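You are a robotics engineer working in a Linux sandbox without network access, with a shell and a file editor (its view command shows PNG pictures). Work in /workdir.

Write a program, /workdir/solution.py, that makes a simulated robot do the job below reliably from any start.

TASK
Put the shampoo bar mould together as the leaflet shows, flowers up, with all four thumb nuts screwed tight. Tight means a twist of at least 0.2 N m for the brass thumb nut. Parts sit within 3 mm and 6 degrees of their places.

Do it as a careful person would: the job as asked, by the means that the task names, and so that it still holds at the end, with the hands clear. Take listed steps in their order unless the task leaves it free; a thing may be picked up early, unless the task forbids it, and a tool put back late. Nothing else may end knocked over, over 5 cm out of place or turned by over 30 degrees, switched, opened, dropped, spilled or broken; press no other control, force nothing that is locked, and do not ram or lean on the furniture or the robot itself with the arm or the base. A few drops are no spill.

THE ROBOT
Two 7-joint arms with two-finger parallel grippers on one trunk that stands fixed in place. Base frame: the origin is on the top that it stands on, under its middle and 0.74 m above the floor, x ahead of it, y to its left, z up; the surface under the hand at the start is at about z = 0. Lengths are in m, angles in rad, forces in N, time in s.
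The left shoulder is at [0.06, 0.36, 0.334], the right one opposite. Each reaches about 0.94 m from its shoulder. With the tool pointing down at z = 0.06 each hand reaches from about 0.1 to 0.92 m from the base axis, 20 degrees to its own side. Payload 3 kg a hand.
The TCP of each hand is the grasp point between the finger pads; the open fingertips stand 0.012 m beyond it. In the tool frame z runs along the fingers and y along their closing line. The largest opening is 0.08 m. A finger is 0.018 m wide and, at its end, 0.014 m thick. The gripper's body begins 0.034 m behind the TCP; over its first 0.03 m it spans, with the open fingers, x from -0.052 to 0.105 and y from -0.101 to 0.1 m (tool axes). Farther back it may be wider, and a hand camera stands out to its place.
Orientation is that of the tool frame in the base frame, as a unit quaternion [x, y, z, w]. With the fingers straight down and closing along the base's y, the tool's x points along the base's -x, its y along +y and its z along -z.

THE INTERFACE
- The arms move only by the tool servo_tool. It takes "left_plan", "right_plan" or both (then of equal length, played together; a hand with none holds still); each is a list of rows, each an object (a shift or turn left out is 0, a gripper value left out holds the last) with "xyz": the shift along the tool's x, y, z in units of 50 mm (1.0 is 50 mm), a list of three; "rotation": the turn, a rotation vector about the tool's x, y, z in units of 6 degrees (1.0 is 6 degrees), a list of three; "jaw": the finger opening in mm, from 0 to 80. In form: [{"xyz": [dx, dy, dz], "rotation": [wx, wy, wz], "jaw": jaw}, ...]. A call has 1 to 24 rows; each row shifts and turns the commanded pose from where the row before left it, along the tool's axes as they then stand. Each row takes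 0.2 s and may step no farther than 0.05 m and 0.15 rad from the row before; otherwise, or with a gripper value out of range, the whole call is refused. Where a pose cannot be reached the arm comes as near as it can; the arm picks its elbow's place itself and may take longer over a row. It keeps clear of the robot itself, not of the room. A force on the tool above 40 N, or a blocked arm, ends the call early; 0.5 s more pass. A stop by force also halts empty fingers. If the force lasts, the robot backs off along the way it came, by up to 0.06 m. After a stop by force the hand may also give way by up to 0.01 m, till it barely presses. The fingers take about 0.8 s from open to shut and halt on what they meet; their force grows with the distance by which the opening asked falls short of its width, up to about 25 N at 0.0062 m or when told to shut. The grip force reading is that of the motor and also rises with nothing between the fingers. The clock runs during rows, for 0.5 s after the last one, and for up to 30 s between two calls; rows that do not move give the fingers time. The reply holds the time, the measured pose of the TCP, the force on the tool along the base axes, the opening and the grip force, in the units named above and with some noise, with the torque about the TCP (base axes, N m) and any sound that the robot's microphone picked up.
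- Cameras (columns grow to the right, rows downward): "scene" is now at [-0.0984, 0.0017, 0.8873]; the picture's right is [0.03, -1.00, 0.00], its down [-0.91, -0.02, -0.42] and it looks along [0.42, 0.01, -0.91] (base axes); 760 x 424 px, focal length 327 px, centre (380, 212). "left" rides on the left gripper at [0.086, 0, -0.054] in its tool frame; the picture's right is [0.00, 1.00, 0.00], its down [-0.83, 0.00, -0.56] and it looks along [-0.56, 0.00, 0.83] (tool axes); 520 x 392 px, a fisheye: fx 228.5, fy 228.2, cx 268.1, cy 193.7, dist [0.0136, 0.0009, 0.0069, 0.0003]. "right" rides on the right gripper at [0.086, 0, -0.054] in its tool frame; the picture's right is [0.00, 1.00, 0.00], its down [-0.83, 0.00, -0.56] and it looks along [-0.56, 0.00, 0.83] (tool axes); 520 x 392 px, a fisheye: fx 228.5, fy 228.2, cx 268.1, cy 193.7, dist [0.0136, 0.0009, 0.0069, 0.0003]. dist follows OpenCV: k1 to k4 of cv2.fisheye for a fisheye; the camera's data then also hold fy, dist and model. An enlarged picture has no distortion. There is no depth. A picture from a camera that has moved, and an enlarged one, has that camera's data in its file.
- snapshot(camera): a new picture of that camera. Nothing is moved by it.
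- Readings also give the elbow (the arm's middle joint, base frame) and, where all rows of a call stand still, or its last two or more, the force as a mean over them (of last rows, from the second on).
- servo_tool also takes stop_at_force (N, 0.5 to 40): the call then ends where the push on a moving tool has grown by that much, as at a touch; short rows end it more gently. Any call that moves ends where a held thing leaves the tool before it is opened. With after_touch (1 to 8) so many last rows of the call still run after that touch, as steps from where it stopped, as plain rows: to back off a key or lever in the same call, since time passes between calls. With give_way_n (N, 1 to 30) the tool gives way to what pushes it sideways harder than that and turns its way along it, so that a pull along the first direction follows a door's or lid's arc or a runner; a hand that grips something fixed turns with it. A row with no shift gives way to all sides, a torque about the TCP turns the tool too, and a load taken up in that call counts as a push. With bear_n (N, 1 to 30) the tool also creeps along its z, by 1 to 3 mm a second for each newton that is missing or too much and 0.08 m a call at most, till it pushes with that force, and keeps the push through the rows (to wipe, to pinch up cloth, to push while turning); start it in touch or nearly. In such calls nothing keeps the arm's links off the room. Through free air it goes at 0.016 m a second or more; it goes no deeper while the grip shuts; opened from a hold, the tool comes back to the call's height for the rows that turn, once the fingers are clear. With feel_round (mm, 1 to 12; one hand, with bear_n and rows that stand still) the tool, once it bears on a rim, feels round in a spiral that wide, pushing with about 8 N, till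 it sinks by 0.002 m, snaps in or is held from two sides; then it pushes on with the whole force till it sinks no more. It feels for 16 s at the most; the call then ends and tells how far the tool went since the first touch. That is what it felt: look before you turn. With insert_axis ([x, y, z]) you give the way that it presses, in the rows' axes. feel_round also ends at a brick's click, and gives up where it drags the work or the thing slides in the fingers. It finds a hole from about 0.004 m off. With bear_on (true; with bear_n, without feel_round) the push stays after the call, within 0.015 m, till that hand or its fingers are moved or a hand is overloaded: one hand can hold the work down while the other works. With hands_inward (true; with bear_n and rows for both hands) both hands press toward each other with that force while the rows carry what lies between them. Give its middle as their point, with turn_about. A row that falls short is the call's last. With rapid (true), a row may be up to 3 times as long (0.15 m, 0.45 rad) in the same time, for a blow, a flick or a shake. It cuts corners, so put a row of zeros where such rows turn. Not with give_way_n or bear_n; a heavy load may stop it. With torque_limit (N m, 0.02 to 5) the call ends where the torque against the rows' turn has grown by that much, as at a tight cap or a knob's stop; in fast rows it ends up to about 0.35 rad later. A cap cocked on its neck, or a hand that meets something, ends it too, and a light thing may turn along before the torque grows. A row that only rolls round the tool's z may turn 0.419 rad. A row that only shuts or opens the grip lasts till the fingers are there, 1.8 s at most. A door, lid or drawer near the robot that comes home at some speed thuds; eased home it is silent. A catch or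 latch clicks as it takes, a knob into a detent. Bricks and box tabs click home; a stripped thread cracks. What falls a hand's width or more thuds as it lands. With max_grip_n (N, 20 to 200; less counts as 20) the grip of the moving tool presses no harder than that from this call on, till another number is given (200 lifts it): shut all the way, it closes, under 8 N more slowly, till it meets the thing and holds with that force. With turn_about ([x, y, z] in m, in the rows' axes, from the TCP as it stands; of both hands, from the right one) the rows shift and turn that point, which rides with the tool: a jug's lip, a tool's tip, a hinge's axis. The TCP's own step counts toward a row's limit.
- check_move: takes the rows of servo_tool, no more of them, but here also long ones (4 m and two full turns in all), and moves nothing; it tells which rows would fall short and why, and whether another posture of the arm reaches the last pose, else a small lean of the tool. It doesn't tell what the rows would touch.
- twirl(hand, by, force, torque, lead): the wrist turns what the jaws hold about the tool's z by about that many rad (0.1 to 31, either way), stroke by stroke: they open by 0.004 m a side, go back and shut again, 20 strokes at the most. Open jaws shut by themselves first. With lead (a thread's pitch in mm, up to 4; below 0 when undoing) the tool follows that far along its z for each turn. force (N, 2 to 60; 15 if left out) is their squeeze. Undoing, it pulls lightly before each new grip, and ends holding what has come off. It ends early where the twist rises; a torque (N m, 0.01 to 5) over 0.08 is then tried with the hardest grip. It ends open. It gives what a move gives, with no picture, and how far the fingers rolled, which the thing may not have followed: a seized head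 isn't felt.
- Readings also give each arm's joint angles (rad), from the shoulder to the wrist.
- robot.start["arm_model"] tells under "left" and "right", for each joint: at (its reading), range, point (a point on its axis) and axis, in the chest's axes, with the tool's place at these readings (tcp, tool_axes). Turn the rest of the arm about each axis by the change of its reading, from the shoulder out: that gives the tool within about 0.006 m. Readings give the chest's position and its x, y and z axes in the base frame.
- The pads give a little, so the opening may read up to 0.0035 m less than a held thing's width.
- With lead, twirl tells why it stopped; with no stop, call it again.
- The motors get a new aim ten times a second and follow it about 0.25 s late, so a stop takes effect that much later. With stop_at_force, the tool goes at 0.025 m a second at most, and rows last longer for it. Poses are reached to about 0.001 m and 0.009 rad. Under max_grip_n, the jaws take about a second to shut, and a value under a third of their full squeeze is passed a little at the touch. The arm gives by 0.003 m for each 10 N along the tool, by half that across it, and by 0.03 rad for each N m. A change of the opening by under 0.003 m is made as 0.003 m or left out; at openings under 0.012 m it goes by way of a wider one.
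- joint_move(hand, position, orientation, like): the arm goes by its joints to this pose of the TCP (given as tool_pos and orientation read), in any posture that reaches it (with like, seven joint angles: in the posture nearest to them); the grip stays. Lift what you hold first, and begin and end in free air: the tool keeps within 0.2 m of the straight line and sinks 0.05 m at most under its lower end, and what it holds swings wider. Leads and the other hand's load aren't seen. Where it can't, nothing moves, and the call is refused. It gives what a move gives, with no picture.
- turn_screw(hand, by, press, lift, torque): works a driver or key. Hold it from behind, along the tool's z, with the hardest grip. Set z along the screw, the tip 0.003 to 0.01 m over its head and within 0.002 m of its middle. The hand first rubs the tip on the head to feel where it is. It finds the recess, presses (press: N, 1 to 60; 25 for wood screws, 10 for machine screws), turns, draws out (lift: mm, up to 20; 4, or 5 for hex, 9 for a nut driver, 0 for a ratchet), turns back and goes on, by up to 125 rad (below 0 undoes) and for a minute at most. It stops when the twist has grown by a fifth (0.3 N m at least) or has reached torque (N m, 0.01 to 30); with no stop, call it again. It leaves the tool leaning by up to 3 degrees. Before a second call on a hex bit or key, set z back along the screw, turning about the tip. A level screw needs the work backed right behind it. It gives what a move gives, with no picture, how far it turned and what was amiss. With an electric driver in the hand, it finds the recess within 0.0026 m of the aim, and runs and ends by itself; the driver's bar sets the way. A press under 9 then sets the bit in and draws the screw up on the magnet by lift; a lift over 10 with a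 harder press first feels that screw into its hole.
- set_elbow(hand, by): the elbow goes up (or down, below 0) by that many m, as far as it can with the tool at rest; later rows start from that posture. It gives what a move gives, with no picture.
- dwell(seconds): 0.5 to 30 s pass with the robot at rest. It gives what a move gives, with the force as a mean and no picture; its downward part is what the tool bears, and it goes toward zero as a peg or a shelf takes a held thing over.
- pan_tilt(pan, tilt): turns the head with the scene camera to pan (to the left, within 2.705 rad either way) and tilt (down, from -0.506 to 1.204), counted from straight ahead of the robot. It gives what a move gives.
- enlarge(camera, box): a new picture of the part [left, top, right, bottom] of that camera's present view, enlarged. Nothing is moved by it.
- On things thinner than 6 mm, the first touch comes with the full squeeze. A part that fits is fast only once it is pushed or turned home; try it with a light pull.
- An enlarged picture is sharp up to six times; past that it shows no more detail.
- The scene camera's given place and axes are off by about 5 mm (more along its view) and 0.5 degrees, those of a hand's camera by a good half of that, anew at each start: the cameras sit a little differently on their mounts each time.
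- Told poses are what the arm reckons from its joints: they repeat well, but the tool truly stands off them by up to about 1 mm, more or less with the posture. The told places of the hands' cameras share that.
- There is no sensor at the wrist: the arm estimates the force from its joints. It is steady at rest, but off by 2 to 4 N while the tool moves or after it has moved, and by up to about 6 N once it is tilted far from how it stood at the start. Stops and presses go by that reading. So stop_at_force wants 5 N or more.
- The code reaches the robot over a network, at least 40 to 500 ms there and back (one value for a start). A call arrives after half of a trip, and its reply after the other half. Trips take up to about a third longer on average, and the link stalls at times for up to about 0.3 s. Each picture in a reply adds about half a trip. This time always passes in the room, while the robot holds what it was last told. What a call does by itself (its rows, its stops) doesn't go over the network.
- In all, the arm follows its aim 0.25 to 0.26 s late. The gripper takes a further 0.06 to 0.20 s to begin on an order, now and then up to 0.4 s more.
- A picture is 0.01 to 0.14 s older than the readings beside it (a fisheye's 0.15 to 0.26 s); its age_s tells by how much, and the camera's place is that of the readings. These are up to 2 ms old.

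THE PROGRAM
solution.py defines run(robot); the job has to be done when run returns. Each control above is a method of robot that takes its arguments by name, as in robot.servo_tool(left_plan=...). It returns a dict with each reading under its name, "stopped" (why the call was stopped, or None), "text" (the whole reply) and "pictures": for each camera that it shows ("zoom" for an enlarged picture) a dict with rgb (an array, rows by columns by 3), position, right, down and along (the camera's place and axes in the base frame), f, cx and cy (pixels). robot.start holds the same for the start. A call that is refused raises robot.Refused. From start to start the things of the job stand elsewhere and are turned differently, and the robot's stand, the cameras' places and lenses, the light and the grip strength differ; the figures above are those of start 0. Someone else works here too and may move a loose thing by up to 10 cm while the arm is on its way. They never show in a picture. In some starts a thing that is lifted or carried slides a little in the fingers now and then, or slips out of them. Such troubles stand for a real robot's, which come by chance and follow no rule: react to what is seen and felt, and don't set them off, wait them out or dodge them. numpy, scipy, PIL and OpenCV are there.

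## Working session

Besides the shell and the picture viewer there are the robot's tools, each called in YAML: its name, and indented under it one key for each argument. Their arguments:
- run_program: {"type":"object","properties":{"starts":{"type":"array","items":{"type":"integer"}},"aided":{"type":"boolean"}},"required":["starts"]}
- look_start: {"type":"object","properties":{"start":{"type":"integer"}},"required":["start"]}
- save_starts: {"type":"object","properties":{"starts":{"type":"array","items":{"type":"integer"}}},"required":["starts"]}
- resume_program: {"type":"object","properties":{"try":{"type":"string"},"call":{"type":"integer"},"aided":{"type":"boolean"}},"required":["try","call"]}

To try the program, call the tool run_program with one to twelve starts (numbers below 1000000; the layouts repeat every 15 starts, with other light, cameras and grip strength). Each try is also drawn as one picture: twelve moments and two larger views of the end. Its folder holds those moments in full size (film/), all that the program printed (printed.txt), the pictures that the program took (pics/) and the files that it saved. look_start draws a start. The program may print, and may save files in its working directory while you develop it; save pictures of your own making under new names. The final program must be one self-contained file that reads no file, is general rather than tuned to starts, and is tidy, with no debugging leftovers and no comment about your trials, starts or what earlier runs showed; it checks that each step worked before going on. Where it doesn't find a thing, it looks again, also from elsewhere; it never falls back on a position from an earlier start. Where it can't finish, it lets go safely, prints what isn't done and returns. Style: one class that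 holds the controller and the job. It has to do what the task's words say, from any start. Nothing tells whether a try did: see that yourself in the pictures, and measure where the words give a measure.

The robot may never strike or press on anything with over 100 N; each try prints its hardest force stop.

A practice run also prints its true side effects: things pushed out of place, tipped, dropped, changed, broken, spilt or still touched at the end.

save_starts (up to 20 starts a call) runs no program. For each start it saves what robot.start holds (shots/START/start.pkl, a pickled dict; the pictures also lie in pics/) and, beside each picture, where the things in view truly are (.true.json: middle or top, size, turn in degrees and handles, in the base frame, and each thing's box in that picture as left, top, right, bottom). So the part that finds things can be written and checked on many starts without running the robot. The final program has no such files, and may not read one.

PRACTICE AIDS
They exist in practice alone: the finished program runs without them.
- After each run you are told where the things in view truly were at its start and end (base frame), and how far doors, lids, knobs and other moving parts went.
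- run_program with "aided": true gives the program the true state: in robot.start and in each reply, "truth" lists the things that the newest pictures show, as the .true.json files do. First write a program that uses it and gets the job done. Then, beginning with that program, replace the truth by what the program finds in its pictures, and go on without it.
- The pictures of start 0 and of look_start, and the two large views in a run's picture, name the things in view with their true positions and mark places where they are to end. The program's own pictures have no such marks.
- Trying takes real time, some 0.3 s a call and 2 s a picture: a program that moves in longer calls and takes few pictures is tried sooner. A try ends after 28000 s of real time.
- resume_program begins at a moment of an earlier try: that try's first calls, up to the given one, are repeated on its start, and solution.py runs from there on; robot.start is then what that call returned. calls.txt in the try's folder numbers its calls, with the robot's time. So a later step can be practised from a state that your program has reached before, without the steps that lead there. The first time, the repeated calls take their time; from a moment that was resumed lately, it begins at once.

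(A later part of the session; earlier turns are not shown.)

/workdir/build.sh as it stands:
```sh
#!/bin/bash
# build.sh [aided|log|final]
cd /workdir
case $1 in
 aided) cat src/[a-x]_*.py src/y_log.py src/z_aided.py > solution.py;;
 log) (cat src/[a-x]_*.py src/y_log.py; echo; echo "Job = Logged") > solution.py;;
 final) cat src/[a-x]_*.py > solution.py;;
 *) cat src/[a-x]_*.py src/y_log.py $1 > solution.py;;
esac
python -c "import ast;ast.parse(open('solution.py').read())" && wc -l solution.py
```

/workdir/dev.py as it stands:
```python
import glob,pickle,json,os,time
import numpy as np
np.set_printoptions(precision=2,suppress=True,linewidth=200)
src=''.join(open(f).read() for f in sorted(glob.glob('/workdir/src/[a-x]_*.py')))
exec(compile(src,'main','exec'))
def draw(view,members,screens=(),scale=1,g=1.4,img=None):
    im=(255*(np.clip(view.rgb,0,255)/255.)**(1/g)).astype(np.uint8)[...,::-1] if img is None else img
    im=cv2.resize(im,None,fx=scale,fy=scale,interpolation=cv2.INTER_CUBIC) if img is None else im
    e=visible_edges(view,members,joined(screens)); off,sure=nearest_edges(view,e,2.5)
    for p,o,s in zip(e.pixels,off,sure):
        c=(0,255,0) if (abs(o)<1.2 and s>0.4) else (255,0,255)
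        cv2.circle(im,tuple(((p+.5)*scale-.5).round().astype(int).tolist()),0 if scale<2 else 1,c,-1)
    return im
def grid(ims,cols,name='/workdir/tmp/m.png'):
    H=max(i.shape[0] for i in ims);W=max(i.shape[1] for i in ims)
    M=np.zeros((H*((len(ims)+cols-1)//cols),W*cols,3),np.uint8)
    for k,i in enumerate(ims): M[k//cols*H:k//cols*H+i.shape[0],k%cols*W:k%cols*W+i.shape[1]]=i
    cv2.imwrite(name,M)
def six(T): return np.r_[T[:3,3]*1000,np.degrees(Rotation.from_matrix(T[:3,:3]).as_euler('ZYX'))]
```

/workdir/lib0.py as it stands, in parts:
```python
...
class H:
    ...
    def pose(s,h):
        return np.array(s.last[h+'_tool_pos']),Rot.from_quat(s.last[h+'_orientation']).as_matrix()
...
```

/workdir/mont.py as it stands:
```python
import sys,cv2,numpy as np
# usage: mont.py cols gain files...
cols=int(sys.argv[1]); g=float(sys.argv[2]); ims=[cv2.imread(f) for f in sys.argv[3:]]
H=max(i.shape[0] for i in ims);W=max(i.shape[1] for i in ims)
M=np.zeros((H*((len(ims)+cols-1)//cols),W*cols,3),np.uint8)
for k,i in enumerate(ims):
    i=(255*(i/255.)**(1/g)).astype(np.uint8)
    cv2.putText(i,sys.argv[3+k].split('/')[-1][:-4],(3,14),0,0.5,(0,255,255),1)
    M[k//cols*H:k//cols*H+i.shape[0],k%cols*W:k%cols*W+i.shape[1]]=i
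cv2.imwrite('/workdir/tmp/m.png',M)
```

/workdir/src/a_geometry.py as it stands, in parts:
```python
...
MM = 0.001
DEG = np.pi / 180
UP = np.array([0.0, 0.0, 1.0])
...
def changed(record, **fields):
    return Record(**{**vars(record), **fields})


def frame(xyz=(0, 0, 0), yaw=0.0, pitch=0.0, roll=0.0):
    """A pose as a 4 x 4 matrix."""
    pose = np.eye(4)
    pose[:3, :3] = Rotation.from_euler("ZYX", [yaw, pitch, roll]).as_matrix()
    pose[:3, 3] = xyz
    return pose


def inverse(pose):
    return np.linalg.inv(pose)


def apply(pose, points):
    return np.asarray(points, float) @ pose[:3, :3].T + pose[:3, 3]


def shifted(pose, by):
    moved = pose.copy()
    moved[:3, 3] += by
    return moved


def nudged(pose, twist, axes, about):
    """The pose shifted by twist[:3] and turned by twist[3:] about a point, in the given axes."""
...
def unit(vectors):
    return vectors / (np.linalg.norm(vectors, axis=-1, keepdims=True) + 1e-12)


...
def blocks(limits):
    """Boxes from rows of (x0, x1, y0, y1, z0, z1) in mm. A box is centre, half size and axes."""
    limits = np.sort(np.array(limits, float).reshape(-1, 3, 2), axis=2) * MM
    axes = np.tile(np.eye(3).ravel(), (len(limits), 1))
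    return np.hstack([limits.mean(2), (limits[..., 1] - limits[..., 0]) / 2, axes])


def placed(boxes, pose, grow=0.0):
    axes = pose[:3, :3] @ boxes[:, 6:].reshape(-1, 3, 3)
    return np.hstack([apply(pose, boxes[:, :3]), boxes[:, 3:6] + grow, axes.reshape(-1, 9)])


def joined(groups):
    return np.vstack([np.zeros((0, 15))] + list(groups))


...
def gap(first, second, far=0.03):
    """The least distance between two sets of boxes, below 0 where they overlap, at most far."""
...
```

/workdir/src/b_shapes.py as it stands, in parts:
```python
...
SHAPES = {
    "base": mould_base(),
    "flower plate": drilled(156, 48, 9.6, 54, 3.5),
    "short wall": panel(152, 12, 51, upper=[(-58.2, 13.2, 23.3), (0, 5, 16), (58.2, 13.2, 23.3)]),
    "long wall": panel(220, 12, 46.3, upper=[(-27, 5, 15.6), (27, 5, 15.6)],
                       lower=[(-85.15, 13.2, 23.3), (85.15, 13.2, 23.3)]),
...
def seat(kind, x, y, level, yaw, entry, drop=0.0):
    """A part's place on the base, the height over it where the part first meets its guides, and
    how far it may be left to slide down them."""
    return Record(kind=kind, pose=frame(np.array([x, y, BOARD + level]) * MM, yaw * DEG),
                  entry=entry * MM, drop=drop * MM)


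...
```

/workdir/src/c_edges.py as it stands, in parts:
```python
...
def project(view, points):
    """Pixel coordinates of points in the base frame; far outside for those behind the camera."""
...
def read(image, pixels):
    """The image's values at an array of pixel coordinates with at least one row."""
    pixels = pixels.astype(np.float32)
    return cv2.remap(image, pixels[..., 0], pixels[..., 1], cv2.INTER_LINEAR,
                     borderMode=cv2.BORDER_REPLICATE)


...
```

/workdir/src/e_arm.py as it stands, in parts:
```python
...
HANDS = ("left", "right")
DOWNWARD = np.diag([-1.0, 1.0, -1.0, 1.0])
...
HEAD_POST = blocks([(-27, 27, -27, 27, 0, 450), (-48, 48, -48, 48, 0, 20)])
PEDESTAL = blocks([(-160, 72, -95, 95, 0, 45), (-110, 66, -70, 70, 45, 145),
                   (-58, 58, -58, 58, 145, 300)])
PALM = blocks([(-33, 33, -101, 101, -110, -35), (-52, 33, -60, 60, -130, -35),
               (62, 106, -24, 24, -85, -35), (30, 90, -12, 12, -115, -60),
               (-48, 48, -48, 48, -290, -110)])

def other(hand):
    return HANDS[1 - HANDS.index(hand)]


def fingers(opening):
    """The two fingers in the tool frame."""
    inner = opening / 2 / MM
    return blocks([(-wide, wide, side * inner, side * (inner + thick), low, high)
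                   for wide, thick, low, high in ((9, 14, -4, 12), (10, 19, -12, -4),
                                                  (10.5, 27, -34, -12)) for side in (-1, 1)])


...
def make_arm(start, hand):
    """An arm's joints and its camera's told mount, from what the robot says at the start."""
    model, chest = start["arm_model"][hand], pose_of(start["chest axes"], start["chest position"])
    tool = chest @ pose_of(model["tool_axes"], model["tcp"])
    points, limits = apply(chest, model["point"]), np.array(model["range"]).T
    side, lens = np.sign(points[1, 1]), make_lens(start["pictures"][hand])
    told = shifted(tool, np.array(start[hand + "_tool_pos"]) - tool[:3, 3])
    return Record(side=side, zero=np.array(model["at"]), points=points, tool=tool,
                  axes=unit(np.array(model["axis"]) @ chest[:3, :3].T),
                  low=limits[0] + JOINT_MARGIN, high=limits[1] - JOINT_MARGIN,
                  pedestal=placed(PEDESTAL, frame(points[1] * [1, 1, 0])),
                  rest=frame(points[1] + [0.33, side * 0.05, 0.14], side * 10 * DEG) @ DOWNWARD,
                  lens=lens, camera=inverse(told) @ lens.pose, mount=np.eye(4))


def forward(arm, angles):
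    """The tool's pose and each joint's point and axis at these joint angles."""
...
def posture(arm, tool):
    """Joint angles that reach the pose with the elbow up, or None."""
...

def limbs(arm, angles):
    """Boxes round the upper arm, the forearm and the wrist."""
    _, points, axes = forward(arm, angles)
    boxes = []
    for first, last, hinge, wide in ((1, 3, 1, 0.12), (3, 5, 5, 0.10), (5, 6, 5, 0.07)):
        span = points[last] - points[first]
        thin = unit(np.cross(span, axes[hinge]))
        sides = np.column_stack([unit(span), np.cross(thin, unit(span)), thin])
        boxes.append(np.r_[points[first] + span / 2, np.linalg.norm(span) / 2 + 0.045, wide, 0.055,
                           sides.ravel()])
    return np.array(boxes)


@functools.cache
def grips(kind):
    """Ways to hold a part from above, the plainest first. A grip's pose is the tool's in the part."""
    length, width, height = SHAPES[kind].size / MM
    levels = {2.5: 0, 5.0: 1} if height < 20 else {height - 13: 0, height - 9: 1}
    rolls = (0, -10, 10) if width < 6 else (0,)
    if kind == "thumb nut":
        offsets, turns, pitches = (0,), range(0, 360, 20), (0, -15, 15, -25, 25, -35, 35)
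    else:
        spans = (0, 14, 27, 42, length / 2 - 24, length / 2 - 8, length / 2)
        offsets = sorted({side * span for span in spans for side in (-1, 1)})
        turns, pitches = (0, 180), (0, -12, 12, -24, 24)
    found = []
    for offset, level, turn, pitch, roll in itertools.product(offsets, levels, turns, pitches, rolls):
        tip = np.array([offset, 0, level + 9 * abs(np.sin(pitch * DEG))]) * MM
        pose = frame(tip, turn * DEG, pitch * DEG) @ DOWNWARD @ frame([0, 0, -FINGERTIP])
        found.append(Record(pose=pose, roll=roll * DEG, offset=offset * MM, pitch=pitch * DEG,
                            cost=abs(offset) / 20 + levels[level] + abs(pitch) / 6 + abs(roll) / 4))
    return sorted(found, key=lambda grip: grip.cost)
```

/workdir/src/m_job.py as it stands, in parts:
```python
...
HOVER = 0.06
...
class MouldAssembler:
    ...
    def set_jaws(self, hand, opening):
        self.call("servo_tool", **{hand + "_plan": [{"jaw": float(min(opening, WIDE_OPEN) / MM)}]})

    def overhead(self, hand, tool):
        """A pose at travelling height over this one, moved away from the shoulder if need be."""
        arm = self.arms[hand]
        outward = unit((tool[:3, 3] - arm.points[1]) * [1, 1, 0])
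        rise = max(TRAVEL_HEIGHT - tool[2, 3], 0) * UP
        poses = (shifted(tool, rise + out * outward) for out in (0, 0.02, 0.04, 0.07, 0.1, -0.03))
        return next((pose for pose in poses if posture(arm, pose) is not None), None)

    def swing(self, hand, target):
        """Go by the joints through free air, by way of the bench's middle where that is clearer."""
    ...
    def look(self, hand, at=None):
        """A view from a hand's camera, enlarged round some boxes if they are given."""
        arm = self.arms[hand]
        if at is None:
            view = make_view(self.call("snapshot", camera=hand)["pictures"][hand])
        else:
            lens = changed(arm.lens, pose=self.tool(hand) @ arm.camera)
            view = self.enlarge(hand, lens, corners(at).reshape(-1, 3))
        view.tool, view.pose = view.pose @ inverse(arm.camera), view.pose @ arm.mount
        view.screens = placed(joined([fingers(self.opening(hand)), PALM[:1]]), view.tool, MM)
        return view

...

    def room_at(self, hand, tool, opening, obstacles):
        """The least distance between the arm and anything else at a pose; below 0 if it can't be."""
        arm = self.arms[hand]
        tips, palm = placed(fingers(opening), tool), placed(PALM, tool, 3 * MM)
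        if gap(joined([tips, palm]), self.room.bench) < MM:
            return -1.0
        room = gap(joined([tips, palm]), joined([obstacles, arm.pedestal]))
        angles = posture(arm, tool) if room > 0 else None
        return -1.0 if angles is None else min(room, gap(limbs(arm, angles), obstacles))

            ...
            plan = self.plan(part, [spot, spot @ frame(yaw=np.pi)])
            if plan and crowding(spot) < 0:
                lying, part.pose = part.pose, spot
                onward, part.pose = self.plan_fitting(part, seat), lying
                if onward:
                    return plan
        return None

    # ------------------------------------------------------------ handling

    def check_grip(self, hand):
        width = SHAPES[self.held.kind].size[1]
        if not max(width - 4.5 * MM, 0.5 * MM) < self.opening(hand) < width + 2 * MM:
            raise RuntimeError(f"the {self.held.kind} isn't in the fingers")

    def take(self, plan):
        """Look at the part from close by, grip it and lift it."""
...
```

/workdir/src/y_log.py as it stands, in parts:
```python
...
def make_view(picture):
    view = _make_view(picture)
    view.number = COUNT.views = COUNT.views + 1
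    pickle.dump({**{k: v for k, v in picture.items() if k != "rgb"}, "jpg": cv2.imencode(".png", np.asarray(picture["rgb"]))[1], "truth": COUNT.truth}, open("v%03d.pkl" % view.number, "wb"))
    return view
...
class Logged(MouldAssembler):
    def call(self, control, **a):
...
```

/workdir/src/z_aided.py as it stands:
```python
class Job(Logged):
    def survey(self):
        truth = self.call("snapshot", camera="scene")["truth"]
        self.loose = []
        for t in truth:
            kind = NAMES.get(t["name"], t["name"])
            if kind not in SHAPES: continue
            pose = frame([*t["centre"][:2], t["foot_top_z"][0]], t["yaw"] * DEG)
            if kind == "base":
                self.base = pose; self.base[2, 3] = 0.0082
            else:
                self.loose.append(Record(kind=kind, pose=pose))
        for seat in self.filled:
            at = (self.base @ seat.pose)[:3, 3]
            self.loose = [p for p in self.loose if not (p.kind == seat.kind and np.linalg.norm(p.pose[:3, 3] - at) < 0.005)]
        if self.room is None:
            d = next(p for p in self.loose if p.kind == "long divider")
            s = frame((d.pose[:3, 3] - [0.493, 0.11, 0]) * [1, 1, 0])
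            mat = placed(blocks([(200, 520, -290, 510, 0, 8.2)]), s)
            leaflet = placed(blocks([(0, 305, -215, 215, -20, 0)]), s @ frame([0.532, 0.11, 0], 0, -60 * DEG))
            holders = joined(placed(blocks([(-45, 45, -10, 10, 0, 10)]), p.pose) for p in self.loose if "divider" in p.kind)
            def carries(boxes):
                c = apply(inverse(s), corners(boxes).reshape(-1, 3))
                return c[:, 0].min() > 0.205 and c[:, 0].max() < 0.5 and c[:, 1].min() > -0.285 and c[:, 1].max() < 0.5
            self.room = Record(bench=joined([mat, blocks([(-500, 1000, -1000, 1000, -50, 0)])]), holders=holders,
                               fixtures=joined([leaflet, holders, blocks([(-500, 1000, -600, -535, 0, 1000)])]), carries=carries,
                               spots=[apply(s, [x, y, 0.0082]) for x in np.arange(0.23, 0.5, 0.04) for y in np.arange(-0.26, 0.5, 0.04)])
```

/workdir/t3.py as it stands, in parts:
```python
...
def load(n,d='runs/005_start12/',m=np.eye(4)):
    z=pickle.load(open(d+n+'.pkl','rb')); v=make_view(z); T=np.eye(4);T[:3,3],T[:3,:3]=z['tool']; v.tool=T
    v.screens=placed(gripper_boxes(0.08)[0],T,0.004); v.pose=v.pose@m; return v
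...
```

```bash
cd /workdir && python - <<'E'
s=open('src/m_job.py').read()
a=s.index("    def room_at("); b=s.index("    # ------------------------------------------------------------ handling")
new='''    def hand_room(self, tool, opening, obstacles):
        """The least distance between the hand and the obstacles; below 0 if it meets the bench."""
        boxes = joined([placed(fingers(opening), tool), placed(PALM, tool, 3 * MM)])
        return gap(boxes, obstacles, 0.008) if gap(boxes, self.room.bench, 0.002) > MM else -1.0

    def approach(self, hand, tool, way, kind, obstacles):
        """How the hand can come to a pose and leave it along a way, and at what cost, or None."""
        arm, width = self.arms[hand], SHAPES[kind].size[1]
        openings = [max(width + 2 * play * MM, 12 * MM) for play in (2.5, 4.5, 7)]
        near = joined([obstacles, arm.pedestal])
        if self.hand_room(tool, openings[0], near) < 0.7 * MM or any(
                hand == tried and np.abs(tool - pose)[:3, :3].max() < 0.2
                and np.abs(tool - pose)[:3, 3].max() < 0.01 for tried, pose in self.refused):
            return None
        hover = shifted(tool, HOVER * way)
        postures = [posture(arm, tool)]
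        above = None if postures[0] is None else self.overhead(hand, hover)
        if above is None:
            return None
        postures += [posture(arm, hover), posture(arm, above)]
        if postures[1] is None:
            return None
        room, opening = max((min(self.hand_room(tool, opening, near), (opening - width) / 2), opening)
                            for opening in openings)
        elbow_room = min(gap(limbs(arm, angles), obstacles, 0.06) for angles in postures)
        if min(elbow_room, self.hand_room(shifted(tool, 0.02 * way), opening, near),
               self.hand_room(hover, opening + 8 * MM, near),
               self.hand_room(above, opening, near)) < 0.7 * MM:
            return None
        _, _, swivel, bend, twist, _, _ = postures[0]
        strain = abs(swivel) + abs(twist) + 2 * max(bend - 2.85, 1.1 - bend, 0)
        return Record(tool=tool, way=way, opening=opening, hover=hover,
                      cost=0.6 * (7 - room / MM) + 0.1 * (60 - elbow_room / MM) + strain)

    def pick_up(self, hand, part, grip, obstacles):
        pinch = apply(part.pose, grip.pose[:3, 3])
        tool = nudged(part.pose @ grip.pose, np.r_[0, 0, 0, grip.roll, 0, 0], part.pose[:3, :3], pinch)
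        on_base = np.all(np.abs(apply(inverse(self.base), pinch)[:2]) < SHAPES["base"].size[:2] / 2)
        return self.approach(hand, tool, UP if on_base else -tool[:3, 2], part.kind, obstacles)

    def set_down(self, hand, kind, goal, hold, obstacles, drop=0.0):
        """The approach that brings a part to the goal, given the tool's pose in the part."""
        for height in np.arange(0, drop + 0.1 * MM, 0.5 * MM):
            tool = shifted(goal @ hold, height * UP)
            if gap(placed(fingers(SHAPES[kind].size[1] + 5 * MM), tool), obstacles, 2 * MM) > MM:
                found = self.approach(hand, tool, UP, kind, obstacles)
                return found and changed(found, height=height, cost=found.cost + height / MM / 3)
        return None

    def picks(self, part, ways):
        """The hands and grips that can take the part, the plainest grip first."""
        obstacles = {hand: self.obstacles(hand, part) for hand in HANDS}
        for grip, hand in itertools.product(ways, HANDS):
            pick = self.pick_up(hand, part, grip, obstacles[hand])
            if pick:
                yield Record(hand=hand, part=part, grip=grip, pick=pick, obstacles=obstacles[hand],
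                             cost=grip.cost + pick.cost + 0.5 * (hand != self.working))

    def plan(self, picks, goals, drop=0.0):
        """The best of the picks for taking their part to one of the goal poses, or None."""
        best = None
        for start in picks:
            if best and start.grip.cost >= best.cost:
                break
            for goal in goals:
                put = (not best or start.cost < best.cost) and self.set_down(
                    start.hand, start.part.kind, goal, start.grip.pose, start.obstacles, drop)
                if put and (not best or start.cost + put.cost < best.cost):
                    best = changed(start, put=put, goal=goal, cost=start.cost + put.cost)
        return best

    def plan_fitting(self, part, seat):
        nut = seat.kind == "thumb nut"
        goals = [self.base @ seat.pose @ frame(yaw=turn * DEG)
                 for turn in range(0, 360, 90 if nut else 180)]
        ways = [grip for grip in grips(part.kind)
                if abs(grip.offset) < 45 * MM and not (nut and grip.pitch)]
        return self.plan(self.picks(part, ways), goals, seat.drop)

    def plan_staging(self, part, seat):
        """A move that sets the part down on a free spot, from where it can be fitted."""
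        form, taken = SHAPES[part.kind], self.obstacles("left", part)
        picks = sorted(self.picks(part, grips(part.kind)), key=lambda pick: pick.cost)[:12]
        spots = [frame(place, turn * DEG) for place in self.room.spots for turn in (0, 45, 90, 135)]
        rooms = [(gap(placed(form.boxes, spot), taken, 0.06), spot) for spot in spots
                 if picks and self.room.carries(placed(form.boxes, spot))]
        for room, spot in sorted(rooms, key=lambda pair: 0.05 * abs(pair[1][1, 3]) - pair[0])[:20]:
            plan = room > 0.02 and self.plan(picks, [spot, spot @ frame(yaw=np.pi)])
            if plan:
                lying, part.pose = part.pose, spot
                onward, part.pose = self.plan_fitting(part, seat), lying
                if onward:
                    return plan
        return None

'''
open('src/m_job.py','w').write(s[:a]+new+s[b:])
s=open('src/e_arm.py').read()
a=s.index("    for first, last, hinge, wide"); b=s.index("    return np.array(boxes)")
s=s[:a]+'''    for first, last, hinge, wide in ((1, 3, 1, 0.115), (3, 5, 5, 0.05), (5, 6, 5, 0.045)):
        span = points[last] - points[first]
        thin = unit(np.cross(span, axes[hinge]))
        sides = np.column_stack([unit(span), np.cross(thin, unit(span)), thin])
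        boxes.append(np.r_[points[first] + span / 2, np.linalg.norm(span) / 2 + 0.045, wide, 0.05,
                           sides.ravel()])
'''+s[b:]
s=s.replace("def fingers(opening)","@functools.cache\ndef fingers(opening)")
open('src/e_arm.py','w').write(s)
E
(timeout 500 python -u plantest.py 0 1 2 3 4 5 6 7 > tmp/p1.txt & timeout 500 python -u plantest.py 8 9 10 11 12 13 14 > tmp/p2.txt; wait); cat tmp/p1.txt tmp/p2.txt
```

```text
0 ro14:7.6 l:13.8 ro-14:5.1 lp12:7.4 l:3.2 l:1.0 STAGE[493. 110.]->[310. 300.]ro-91r10:13.9 r:4.7 lo-27:6.3 lo27:4.5 l:4.4 lp12:5.6 r:4.8 l:6.6 STAGE[ 240. -320.]->[230. -60.]lp-15:6.5 r:6.8 STAGE[ 125. -241.]->[230. -60.]lp-25:12.2 l:4.1 25.2s
1 l:5.2 l:13.5 r:5.6 lp12:7.4 ro27:5.1 ro27:2.5 lr10:9.3 lo-27:5.8 lo27:4.6 lo14:4.3 lo14p12:8.3 l:4.2 l:6.9 l:8.1 r:11.1 22.6s
2 l:10.0 ro27:13.6 ro14:6.5 lp12:7.1 r:3.4 ro-14:4.0 NONE long divider[array([443., 110.])] lo-27:6.2 lo27:4.5 lp-12:5.3 lo27:5.3 r:7.5 l:7.1 l:8.6 NONE thumb nut[array([ 195., -315.])] 18.6s
3 ro-14:7.3 lo-14:14.6 ro-42:8.7 l:5.6 lo14:1.2 lo-14:5.7 STAGE[493. 110.]->[350. 300.]lo67r10:9.5 lo14:4.7 ro27:7.4 lo-27:5.1 ro-42:10.3 l:5.6 r:12.6 STAGE[ 214. -125.]->[390. -20.]l:2.4 r:5.6 l:4.8 l:7.3 31.8s
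4 ro14:9.6 lo42:15.8 r:5.1 lo14:6.5 l:3.1 l:0.8 STAGE[493. 110.]->[310. 300.]ro-91r10:13.4 r:4.8 lo-27:6.3 lo27:4.5 lo14:4.8 lo-27:5.2 l:2.4 NONE thumb nut[array([71., 43.]), array([  58., -233.]), array([ 199., -170.])] NONE thumb nut[array([71., 43.]), array([  58., -233.]), array([ 199., -170.])] NONE thumb nut[array([71., 43.]), array([  58., -233.]), array([ 199., -170.])] 20.5s
5 r:6.0 l:13.7 l:4.8 lo14:4.7 r:3.4 ro-42:5.7 lr10:9.1 lo-27:5.7 lo-27:4.5 l:3.2 lo-14:4.5 STAGE[ 246. -110.]->[ 430. -150.]lp-15:11.1 r:4.7 l:7.1 l:6.8 STAGE[ 119. -213.]->[ 230. -150.]lp-25:14.3 l:4.8 20.9s
6 l:5.7 l:13.3 r:5.1 lo-14p24:11.2 lo14:4.3 ro-14:5.3 NONE long divider[array([493., 110.])] lo-27:6.3 lo27:4.7 lo14:4.6 STAGE[436. 521.]->[ 390. -100.]lo88p24:12.3 ro14:5.9 l:2.9 l:2.4 STAGE[ 154. -183.]->[230. -60.]lp15:4.8 r:9.6 l:9.5 25.1s
7 l:5.5 l:13.5 l:4.0 lo14:4.5 r:4.1 ro27:4.1 ro-14r10:10.0 lo-27:6.2 lo27:4.4 l:3.2 l:2.9 l:5.2 r:12.7 l:10.3 NONE thumb nut[array([ 311., -299.])] 17.4s
8 l:10.0 lo27:13.8 l:4.9 r:3.3 r:3.1 lo-14:3.6 NONE long divider[array([493.,  10.])] lo-27:5.6 ro27:5.0 l:3.5 lo-14:5.8 l:5.4 l:7.5 l:8.1 NONE thumb nut[array([ 199., -377.])] 18.5s
9 l:7.8 l:13.3 r:4.4 lo14:4.9 STAGE[401. 299.]->[ 230. -140.]lo-102p-12:10.2 l:1.2 l:1.1 NONE long divider[array([493., 110.])] lo-27:5.8 lo-27:4.5 lo27:5.1 lo42:6.4 l:5.6 r:7.0 STAGE[  63. -120.]->[230. -60.]lp35:10.0 l:5.5 STAGE[ 113. -209.]->[230. -60.]lp-15:7.6 l:5.5 20.7s
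10 l:10.0 lo27:13.8 l:4.9 r:3.3 r:3.1 ro42:7.2 NONE long divider[array([493.,  10.])] lo-27:6.1 ro27:5.0 l:3.5 lo-14:5.8 l:7.1 STAGE[ 268. -156.]->[ 230. -200.]lp-15:13.4 l:4.3 STAGE[ 135. -187.]->[ 230. -200.]lp-15:14.3 l:4.3 NONE thumb nut[array([ 258., -399.])] 20.1s
11 l:4.8 l:13.5 r:4.2 lo14:5.2 l:3.9 lo-14:4.2 NONE long divider[array([503., 106.])] lo-27:5.9 lo-27:4.5 lo-14p12:6.6 lo42:8.6 l:3.4 r:7.4 l:4.7 NONE thumb nut[array([ 200., -165.])] 22.0s
12 l:9.8 ro27:13.6 l:5.3 lo14:5.1 r:3.4 ro-14:4.2 NONE long divider[array([493., 110.])] lo-27:6.3 lo27:4.5 l:3.3 lo14:3.7 r:5.5 l:5.2 l:6.8 NONE thumb nut[array([ 199., -254.])] 20.0s
13 lo14:5.7 l:13.3 r:4.4 l:5.5 l:3.1 l:0.5 STAGE[493. 110.]->[390. 300.]ro-91r10:14.4 r:2.5 lo-27:6.4 lo27:4.5 ro-14p12:9.0 l:5.3 r:6.0 STAGE[ 244. -106.]->[230. -60.]l:0.5 r:6.8 l:5.2 l:7.8 26.9s
14 lo-14:5.6 l:13.3 lo14:5.2 l:3.7 STAGE[368. 280.]->[350. 380.]lo110:14.0 r:4.6 ro14:4.4 STAGE[493. 110.]->[310. 340.]lo91r10:13.1 r:6.5 lo-27:6.3 lo27:4.4 l:3.9 NONE clamp bar[array([416., 516.])] l:4.7 l:5.0 STAGE[ 144. -198.]->[430. -20.]lp15:7.0 r:6.2 NONE thumb nut[array([ 198., -152.])] 24.0s
```

```bash
cd /workdir && cat > tmp/x1.py <<'E'

class Job(Logged):
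    def work(self):
        def keep(name, pic):
            pickle.dump(dict(pic, tool=self.tool("right")), open(name + ".pkl", "wb")); cv2.imwrite(name + ".png", pic["rgb"][..., ::-1])
        for k, (pan, tilt) in enumerate(((0, 0.1), (-0.9, 0.1), (0.9, 0.1))):
            self.call("pan_tilt", pan=pan, tilt=tilt); keep("room%d" % k, self.call("snapshot", camera="scene")["pictures"]["scene"])
        self.call("pan_tilt", pan=0, tilt=1.141)
        self.swing("right", frame([0.42, -0.22, 0.33], 0) @ DOWNWARD)
        # left camera looks horizontally toward -y
        cam = np.eye(4); cam[:3, :3] = np.array([[-1, 0, 0], [0, 0, -1], [0, -1, 0]]).T; cam[:3, 3] = [0.42, 0.22, 0.365]
        tool = cam @ inverse(self.arms["left"].camera)
        r = self.call("joint_move", hand="left", position=tool[:3, 3].tolist(), orientation=Rotation.from_matrix(tool[:3, :3]).as_quat().tolist())
        for k, yaw in enumerate((0, 90, 45)):
            self.swing("right", frame([0.42, -0.22, 0.33], yaw * DEG) @ DOWNWARD)
            self.set_jaws("right", 0.02)
            keep("hand%d" % k, self.call("enlarge", camera="left", box=[188, 94, 348, 254])["pictures"]["zoom"])
E
./build.sh tmp/x1.py
```

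```text
1135 solution.py
```

run_program:
  starts: [12]
  aided: true

```text
start 12: the program ran to its end; ended at 11 s after 9 calls; force stops 0; side effects: none; picture: runs/009_start12/film.png
truly, at the start (base frame, m): mould base middle [0.333, 0.11, 0.053], turned -90.0 degrees; flower plate middle [0.428, -0.07, 0.013], turned 0.0 degrees; short wall middle [0.368, 0.372, 0.034], turned 0.0 degrees; long wall middle [0.368, 0.28, 0.031], turned 0.0 degrees; short divider middle [0.428, -0.205, 0.026], turned 0.0 degrees; clamp bar middle [0.368, 0.468, 0.014], turned 0.0 degrees; flower plate middle [0.428, -0.148, 0.013], turned 0.0 degrees; short wall middle [0.368, 0.418, 0.034], turned 0.0 degrees; long wall middle [0.368, 0.326, 0.031], turned 0.0 degrees; short divider middle [0.428, -0.252, 0.026], turned 0.0 degrees; clamp bar middle [0.308, -0.15, 0.014], turned -90.0 degrees; long divider middle [0.493, 0.11, 0.031], turned -90.0 degrees; brass thumb nut middle [0.163, 0.019, 0.007], turned 158.0 degrees; brass thumb nut middle [0.245, -0.097, 0.015], turned -44.0 degrees; brass thumb nut middle [0.199, -0.254, 0.009], turned -53.0 degrees; brass thumb nut middle [0.273, -0.32, 0.007], turned -60.0 degrees
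truly, at the end (base frame, m): mould base middle [0.333, 0.11, 0.053], turned -90.0 degrees; flower plate middle [0.428, -0.07, 0.013], turned 0.0 degrees; short wall middle [0.368, 0.372, 0.034], turned 0.0 degrees; long wall middle [0.368, 0.28, 0.031], turned 0.0 degrees; short divider middle [0.428, -0.205, 0.026], turned 0.0 degrees; clamp bar middle [0.368, 0.468, 0.014], turned 0.0 degrees; flower plate middle [0.428, -0.148, 0.013], turned 0.0 degrees; short wall middle [0.368, 0.418, 0.034], turned 0.0 degrees; long wall middle [0.368, 0.326, 0.031], turned 0.0 degrees; short divider middle [0.428, -0.252, 0.026], turned 0.0 degrees; clamp bar middle [0.308, -0.15, 0.014], turned -90.0 degrees; long divider middle [0.493, 0.11, 0.031], turned -90.0 degrees; brass thumb nut middle [0.163, 0.019, 0.007], turned 158.0 degrees; brass thumb nut middle [0.245, -0.097, 0.015], turned -44.0 degrees; brass thumb nut middle [0.199, -0.254, 0.009], turned -53.0 degrees; brass thumb nut middle [0.273, -0.32, 0.007], turned -60.0 degrees
Refused: it found no way there; nothing moved

The above exception was the direct cause of the following exception:

Traceback (most recent call last):
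  File "solution.py", line 1114, in run
    job.work()
    ~~~~~~~~^^
  File "solution.py", line 1131, in work
    r = self.call("joint_move", hand="left", position=tool[:3, 3].tolist(), orientation=Rotation.from_matrix(tool[:3, :3]).as_quat().tolist())
  File "solution.py", line 1083, in call
    r = super().call(control, **a)
  File "solution.py", line 638, in call
    raise RuntimeError(f"{control} was refused: {refusal}") from refusal
RuntimeError: joint_move was refused: it found no way there; nothing moved

filled 0 calls 8 views 0 time 10.4
```

```bash
cd /workdir && cat > tmp/x1.py <<'E'

class Job(Logged):
    def work(self):
        def keep(name, pic):
            pickle.dump(dict(pic, tool=self.tool("right")), open(name + ".pkl", "wb")); cv2.imwrite(name + ".png", pic["rgb"][..., ::-1])
        self.swing("right", frame([0.42, -0.22, 0.3], 0) @ DOWNWARD)
        self.swing("left", frame([0.42, 0.14, 0.29], -90 * DEG, -35 * DEG) @ DOWNWARD)
        for k, yaw in enumerate((0, 90, 45)):
            self.swing("right", frame([0.42, -0.22, 0.3], yaw * DEG) @ DOWNWARD)
            self.set_jaws("right", 0.02)
            a = self.arms["left"]
            p = project(changed(a.lens, pose=self.tool("left") @ a.camera), np.array([[0.42, -0.22, 0.37]]))[0].astype(int)
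            keep("hand%d" % k, self.call("enlarge", camera="left", box=[int(p[0] - 65), int(max(0, p[1] - 55)), int(p[0] + 65), int(p[1] + 55)])["pictures"]["zoom"])
E
./build.sh tmp/x1.py; python mont.py 2 1.2 runs/009_start12/room{0,1,2}.png
```

```text
1131 solution.py
```

run_program:
  starts: [12]
  aided: true

```text
start 12: the program ran to its end; ended at 16 s after 11 calls; force stops 0; side effects: none; picture: runs/010_start12/film.png
truly, at the start (base frame, m): mould base middle [0.333, 0.11, 0.053], turned -90.0 degrees; flower plate middle [0.428, -0.07, 0.013], turned 0.0 degrees; short wall middle [0.368, 0.372, 0.034], turned 0.0 degrees; long wall middle [0.368, 0.28, 0.031], turned 0.0 degrees; short divider middle [0.428, -0.205, 0.026], turned 0.0 degrees; clamp bar middle [0.368, 0.468, 0.014], turned 0.0 degrees; flower plate middle [0.428, -0.148, 0.013], turned 0.0 degrees; short wall middle [0.368, 0.418, 0.034], turned 0.0 degrees; long wall middle [0.368, 0.326, 0.031], turned 0.0 degrees; short divider middle [0.428, -0.252, 0.026], turned 0.0 degrees; clamp bar middle [0.308, -0.15, 0.014], turned -90.0 degrees; long divider middle [0.493, 0.11, 0.031], turned -90.0 degrees; brass thumb nut middle [0.163, 0.019, 0.007], turned 158.0 degrees; brass thumb nut middle [0.245, -0.097, 0.015], turned -44.0 degrees; brass thumb nut middle [0.199, -0.254, 0.009], turned -53.0 degrees; brass thumb nut middle [0.273, -0.32, 0.007], turned -60.0 degrees
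truly, at the end (base frame, m): mould base middle [0.333, 0.11, 0.053], turned -90.0 degrees; flower plate middle [0.428, -0.07, 0.013], turned 0.0 degrees; short wall middle [0.368, 0.372, 0.034], turned 0.0 degrees; long wall middle [0.368, 0.28, 0.031], turned 0.0 degrees; short divider middle [0.428, -0.205, 0.026], turned 0.0 degrees; clamp bar middle [0.368, 0.468, 0.014], turned 0.0 degrees; flower plate middle [0.428, -0.148, 0.013], turned 0.0 degrees; short wall middle [0.368, 0.418, 0.034], turned 0.0 degrees; long wall middle [0.368, 0.326, 0.031], turned 0.0 degrees; short divider middle [0.428, -0.252, 0.026], turned 0.0 degrees; clamp bar middle [0.308, -0.15, 0.014], turned -90.0 degrees; long divider middle [0.493, 0.11, 0.031], turned -90.0 degrees; brass thumb nut middle [0.163, 0.019, 0.007], turned 158.0 degrees; brass thumb nut middle [0.245, -0.097, 0.015], turned -44.0 degrees; brass thumb nut middle [0.199, -0.254, 0.009], turned -53.0 degrees; brass thumb nut middle [0.273, -0.32, 0.007], turned -60.0 degrees
filled 0 calls 11 views 0 time 15.3
```

View /workdir/tmp/m.png

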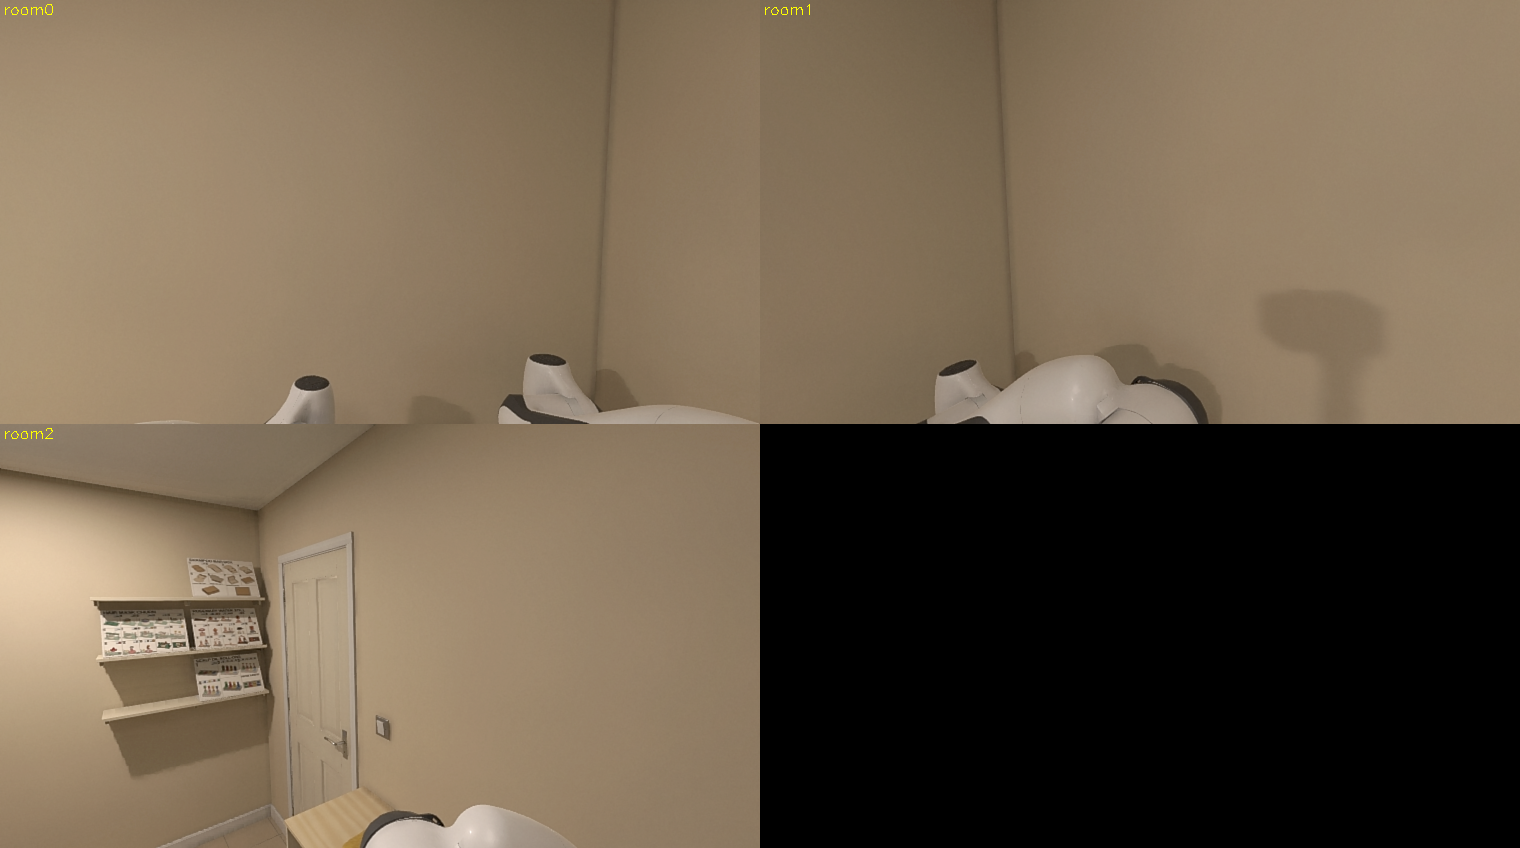

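```bash
cd /workdir && cat > t1.py <<'E'
from dev import *
ims=[]
for k in (0,1):
    p=pickle.load(open(f'runs/010_start12/hand{k}.pkl','rb')); v=make_view(p)
    # rectify on the tool's mid plane facing the camera
    T=p['tool']; u=np.arange(-120,120,0.4); z=np.arange(-200,20,0.4)
    U,Z=np.meshgrid(u,z); P=np.zeros(U.shape+(3,)); P[...,k]=U; P[...,2]=Z
    px=project(v,apply(T,P.reshape(-1,3)*MM)).reshape(U.shape+(2,))
    im=(255*(read(np.asarray(p['rgb'],np.float32),px)/255)**0.7).astype(np.uint8)[...,::-1].copy()
    for b in joined([PALM,fingers(0.02)]):
        c,h=b[:3]/MM,b[3:6]/MM
        cv2.rectangle(im,(int((c[k]-h[k]+120)/.4),int((c[2]-h[2]+200)/.4)),(int((c[k]+h[k]+120)/.4),int((c[2]+h[2]+200)/.4)),(0,255,0),1)
    ims.append(im)
grid(ims,2)
E
python t1.py
```

```text
(no output)
```

View /workdir/tmp/m.png

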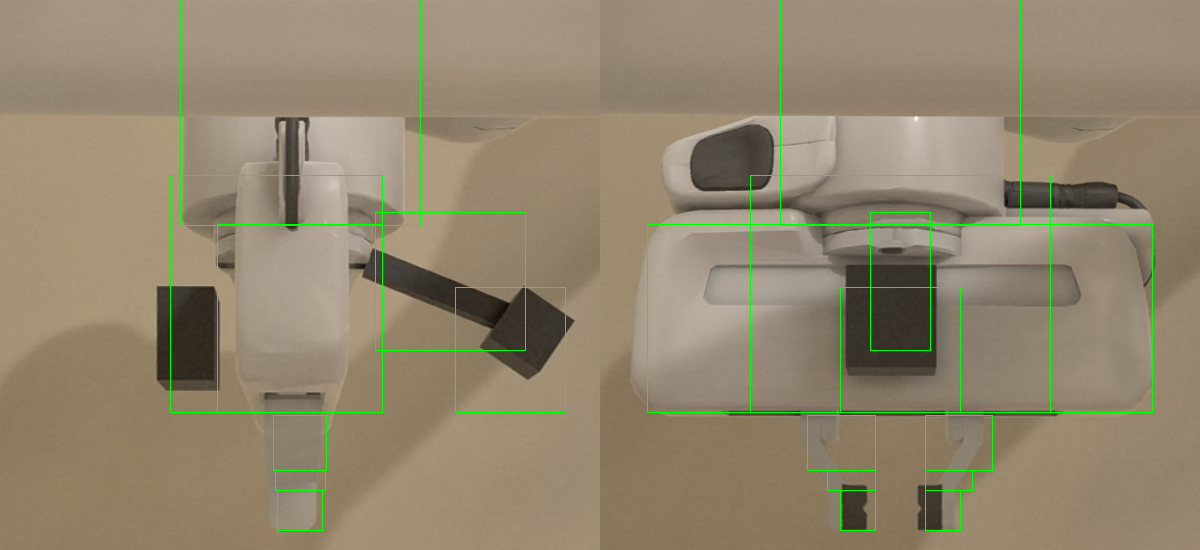

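```bash
cd /workdir && python - <<'E'
s=open('src/e_arm.py').read()
a=s.index("PEDESTAL ="); b=s.index("def other(")
s=s[:a]+'''PEDESTAL = blocks([(-150, 70, -92, 92, 0, 25), (-110, 55, -58, 58, 25, 145),
                   (-48, 48, -48, 48, 145, 300)])
PALM = blocks([(-20, 20, -92, 92, -110, -34), (-19, 19, -102, 102, -115, -42),
               (-53, -30, -17, 17, -86, -47), (76, 113, -17, 17, -85, -47),
               (30, 90, -8, 8, -100, -68), (-25, 25, -92, 92, -155, -115),
               (-42, 42, -42, 42, -280, -95)])


'''+s[b:]
a=s.index("def limbs("); b=s.index("@functools.cache\ndef grips")
s=s[:a]+'''def limbs(arm, angles):
    """Boxes for the shoulder, the upper arm, the elbow, the forearm and the wrist."""
    _, points, axes = forward(arm, angles)
    boxes = []
    for first, last, hinge, reach, wide in ((1, 3, 1, 0, 0.115), (1, 3, 1, 1, 0.05),
                                            (3, 5, 3, 0, 0.11), (3, 5, 5, 1, 0.05),
                                            (5, 6, 5, 1, 0.045)):
        span = points[last] - points[first]
        thin = unit(np.cross(span, axes[hinge]))
        sides = np.column_stack([unit(span), np.cross(thin, unit(span)), thin])
        boxes.append(np.r_[points[first] + reach * span / 2,
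                           reach * np.linalg.norm(span) / 2 + 0.045, wide, 0.045, sides.ravel()])
    return np.array(boxes)


'''+s[b:]
s=s.replace("[0.33, side * 0.05, 0.14]","[0.36, side * 0.05, 0.26]")
s=s.replace("{height - 13: 0, height - 9: 1}","{height - 18: 0, height - 12: 1, height - 8: 2}").replace("rolls = (0, -10, 10)","rolls = (0, -6, 6, -9, 9)")
open('src/e_arm.py','w').write(s)
s=open('src/m_job.py').read()
s=s.replace("placed(PALM, tool, 3 * MM)","placed(PALM, tool, 1.5 * MM)").replace("PALM[:1]","PALM[:2]")
s=s.replace('''        elbow_room = min(gap(limbs(arm, angles), obstacles, 0.06) for angles in postures)
''','''        elbow_room = min(gap(joined([limbs(arm, angles), placed(PALM[-2:], pose)]), obstacles, 0.05)
                         for angles, pose in zip(postures, (tool, hover, above)))
''').replace("0.1 * (60 - elbow_room / MM)","0.12 * (50 - elbow_room / MM)")
open('src/m_job.py','w').write(s)
s=open('src/z_aided.py').read()
s=s.replace("0.532, 0.11","0.529, 0.11")
open('src/z_aided.py','w').write(s)
E
(timeout 500 python -u plantest.py 0 1 2 3 4 5 6 7 > tmp/p1.txt & timeout 500 python -u plantest.py 8 9 10 11 12 13 14 > tmp/p2.txt; wait); cat tmp/p1.txt tmp/p2.txt
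```

```text
0 l:5.5 l:11.2 r:3.1 lp12:6.4 l:3.0 l:0.2 lr9:9.6 lo-27:4.7 lo-27:3.8 l:3.3 lp12:5.0 r:2.9 l:5.0 STAGE[ 240. -320.]->[230. -60.]lp-15:5.5 r:7.5 STAGE[ 125. -241.]->[230. -60.]lp-25:9.3 l:1.5 27.4s
1 l:3.7 l:11.7 r:4.2 lp12:6.3 ro14:3.2 ro14:0.7 rr9:6.8 lo-27:5.2 lo27:4.0 l:3.2 lo14p12:6.1 l:1.9 l:4.9 l:6.7 r:8.7 26.5s
2 ro14:6.3 l:11.5 ro14:5.7 lp12:5.9 r:3.1 r:2.6 rr9:9.4 lo-27:5.0 lo27:3.8 lp12:4.9 lo27:4.4 r:5.1 l:5.6 l:6.7 STAGE[ 195. -315.]->[ 180. -100.]lp-25:9.3 l:2.7 24.5s
3 r:4.2 lo-14:12.8 ro-27:7.2 l:3.7 lo14:1.1 l:4.3 lo42r9:9.4 ro27:6.2 ro27:4.0 ro-27p12:8.1 l:4.9 r:10.6 STAGE[ 214. -125.]->[390. -20.]l:1.3 r:3.9 l:1.8 l:5.4 35.9s
4 ro14:7.7 lo42:13.0 r:3.1 lo14:5.0 l:2.8 l:0.2 lo14r9:11.1 lo-27:4.7 lo27:3.8 l:3.5 lo-27:4.3 l:1.3 STAGE[71. 43.]->[230. -60.]lp15:11.6 l:1.3 NONE thumb nut[array([  58., -233.]), array([ 199., -170.])] NONE thumb nut[array([  58., -233.]), array([ 199., -170.])] 21.4s
5 lo14:4.5 l:11.1 l:3.4 r:3.1 r:2.6 ro-27:2.3 rr9:6.8 lo-27:5.0 lo-27:3.8 l:2.2 l:2.4 STAGE[ 246. -110.]->[ 310. -150.]lp15:10.2 r:7.8 l:4.9 l:4.8 STAGE[ 119. -213.]->[ 230. -150.]lp-15:7.4 l:2.9 26.9s
6 r:4.4 l:11.8 r:3.1 lo14p12:8.0 r:3.4 l:0.7 lr9:7.4 lo-27:4.7 lo-27:4.0 l:3.3 STAGE[436. 521.]->[ 390. -100.]lo88p24:12.8 r:3.6 l:1.8 l:1.3 STAGE[ 154. -183.]->[230. -60.]lp15:3.5 r:7.7 l:7.0 29.8s
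7 r:4.0 l:12.0 l:3.1 lo14:2.9 ro14:2.9 r:0.0 lr9:7.4 lo-27:4.6 lo-27:3.8 l:2.3 l:2.0 l:3.4 r:7.1 l:7.1 NONE thumb nut[array([ 311., -299.])] 20.8s
8 ro14:6.0 l:11.5 l:3.6 r:1.8 r:2.6 l:2.1 lr9:9.2 lo-27:4.4 ro27:4.3 l:2.5 lo-14:3.6 l:3.0 l:5.6 l:7.0 NONE thumb nut[array([ 199., -377.])] 23.3s
9 l:5.4 l:11.3 r:3.1 l:3.2 STAGE[401. 299.]->[ 230. -140.]lo-110p-12:9.4 l:0.0 l:0.5 rr9:10.1 lo-27:5.2 lo-27:3.8 lo27:3.6 lo27:5.6 l:3.3 r:4.3 STAGE[  63. -120.]->[230. -60.]lp35:8.6 l:3.3 STAGE[ 113. -209.]->[230. -60.]lp-15:7.2 l:3.2 24.5s
10 ro14:6.0 l:11.5 l:3.6 r:1.8 r:2.6 lo27:4.3 lr9:9.2 lo-27:4.4 ro27:4.3 l:2.5 lo-14:3.4 l:5.0 STAGE[ 268. -156.]->[ 230. -200.]lp15:7.7 l:3.4 STAGE[ 135. -187.]->[ 230. -200.]lp-15:9.0 l:3.4 NONE thumb nut[array([ 258., -399.])] 23.1s
11 l:3.7 l:11.7 r:3.2 l:3.4 l:2.7 lo14:1.0 rr9:6.9 lo-27:5.4 lo27:3.8 lo-14p12:5.7 lo42:6.4 l:2.1 r:5.0 l:2.6 NONE thumb nut[array([ 200., -165.])] 24.1s
12 ro14:6.1 l:11.7 l:3.3 lo14:3.6 l:3.0 l:2.8 lr9:9.2 lo-27:4.7 lo-27:3.8 l:2.3 l:2.4 r:3.8 l:3.2 l:4.8 NONE thumb nut[array([ 199., -254.])] 22.6s
13 l:4.8 l:11.3 r:3.6 l:3.6 l:2.8 l:0.3 lo27r9:10.9 lo-27:4.8 lo-27:3.8 lp24:8.3 l:3.9 r:4.1 STAGE[ 244. -106.]->[230. -60.]l:0.5 r:5.7 l:2.8 l:6.6 31.5s
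14 l:3.5 l:11.3 lo14:3.7 r:2.2 STAGE[368. 280.]->[350. 380.]lo110:13.2 r:2.1 r:2.5 ro-14r9:11.8 lo-27:5.2 lo-27:3.8 l:2.5 NONE clamp bar[array([416., 516.])] l:2.3 l:3.0 STAGE[ 144. -198.]->[430. -20.]lp-15:5.9 r:4.5 NONE thumb nut[array([ 198., -152.])] 24.6s
```

```bash
cd /workdir && ./build.sh aided
```

```text
1150 solution.py
```

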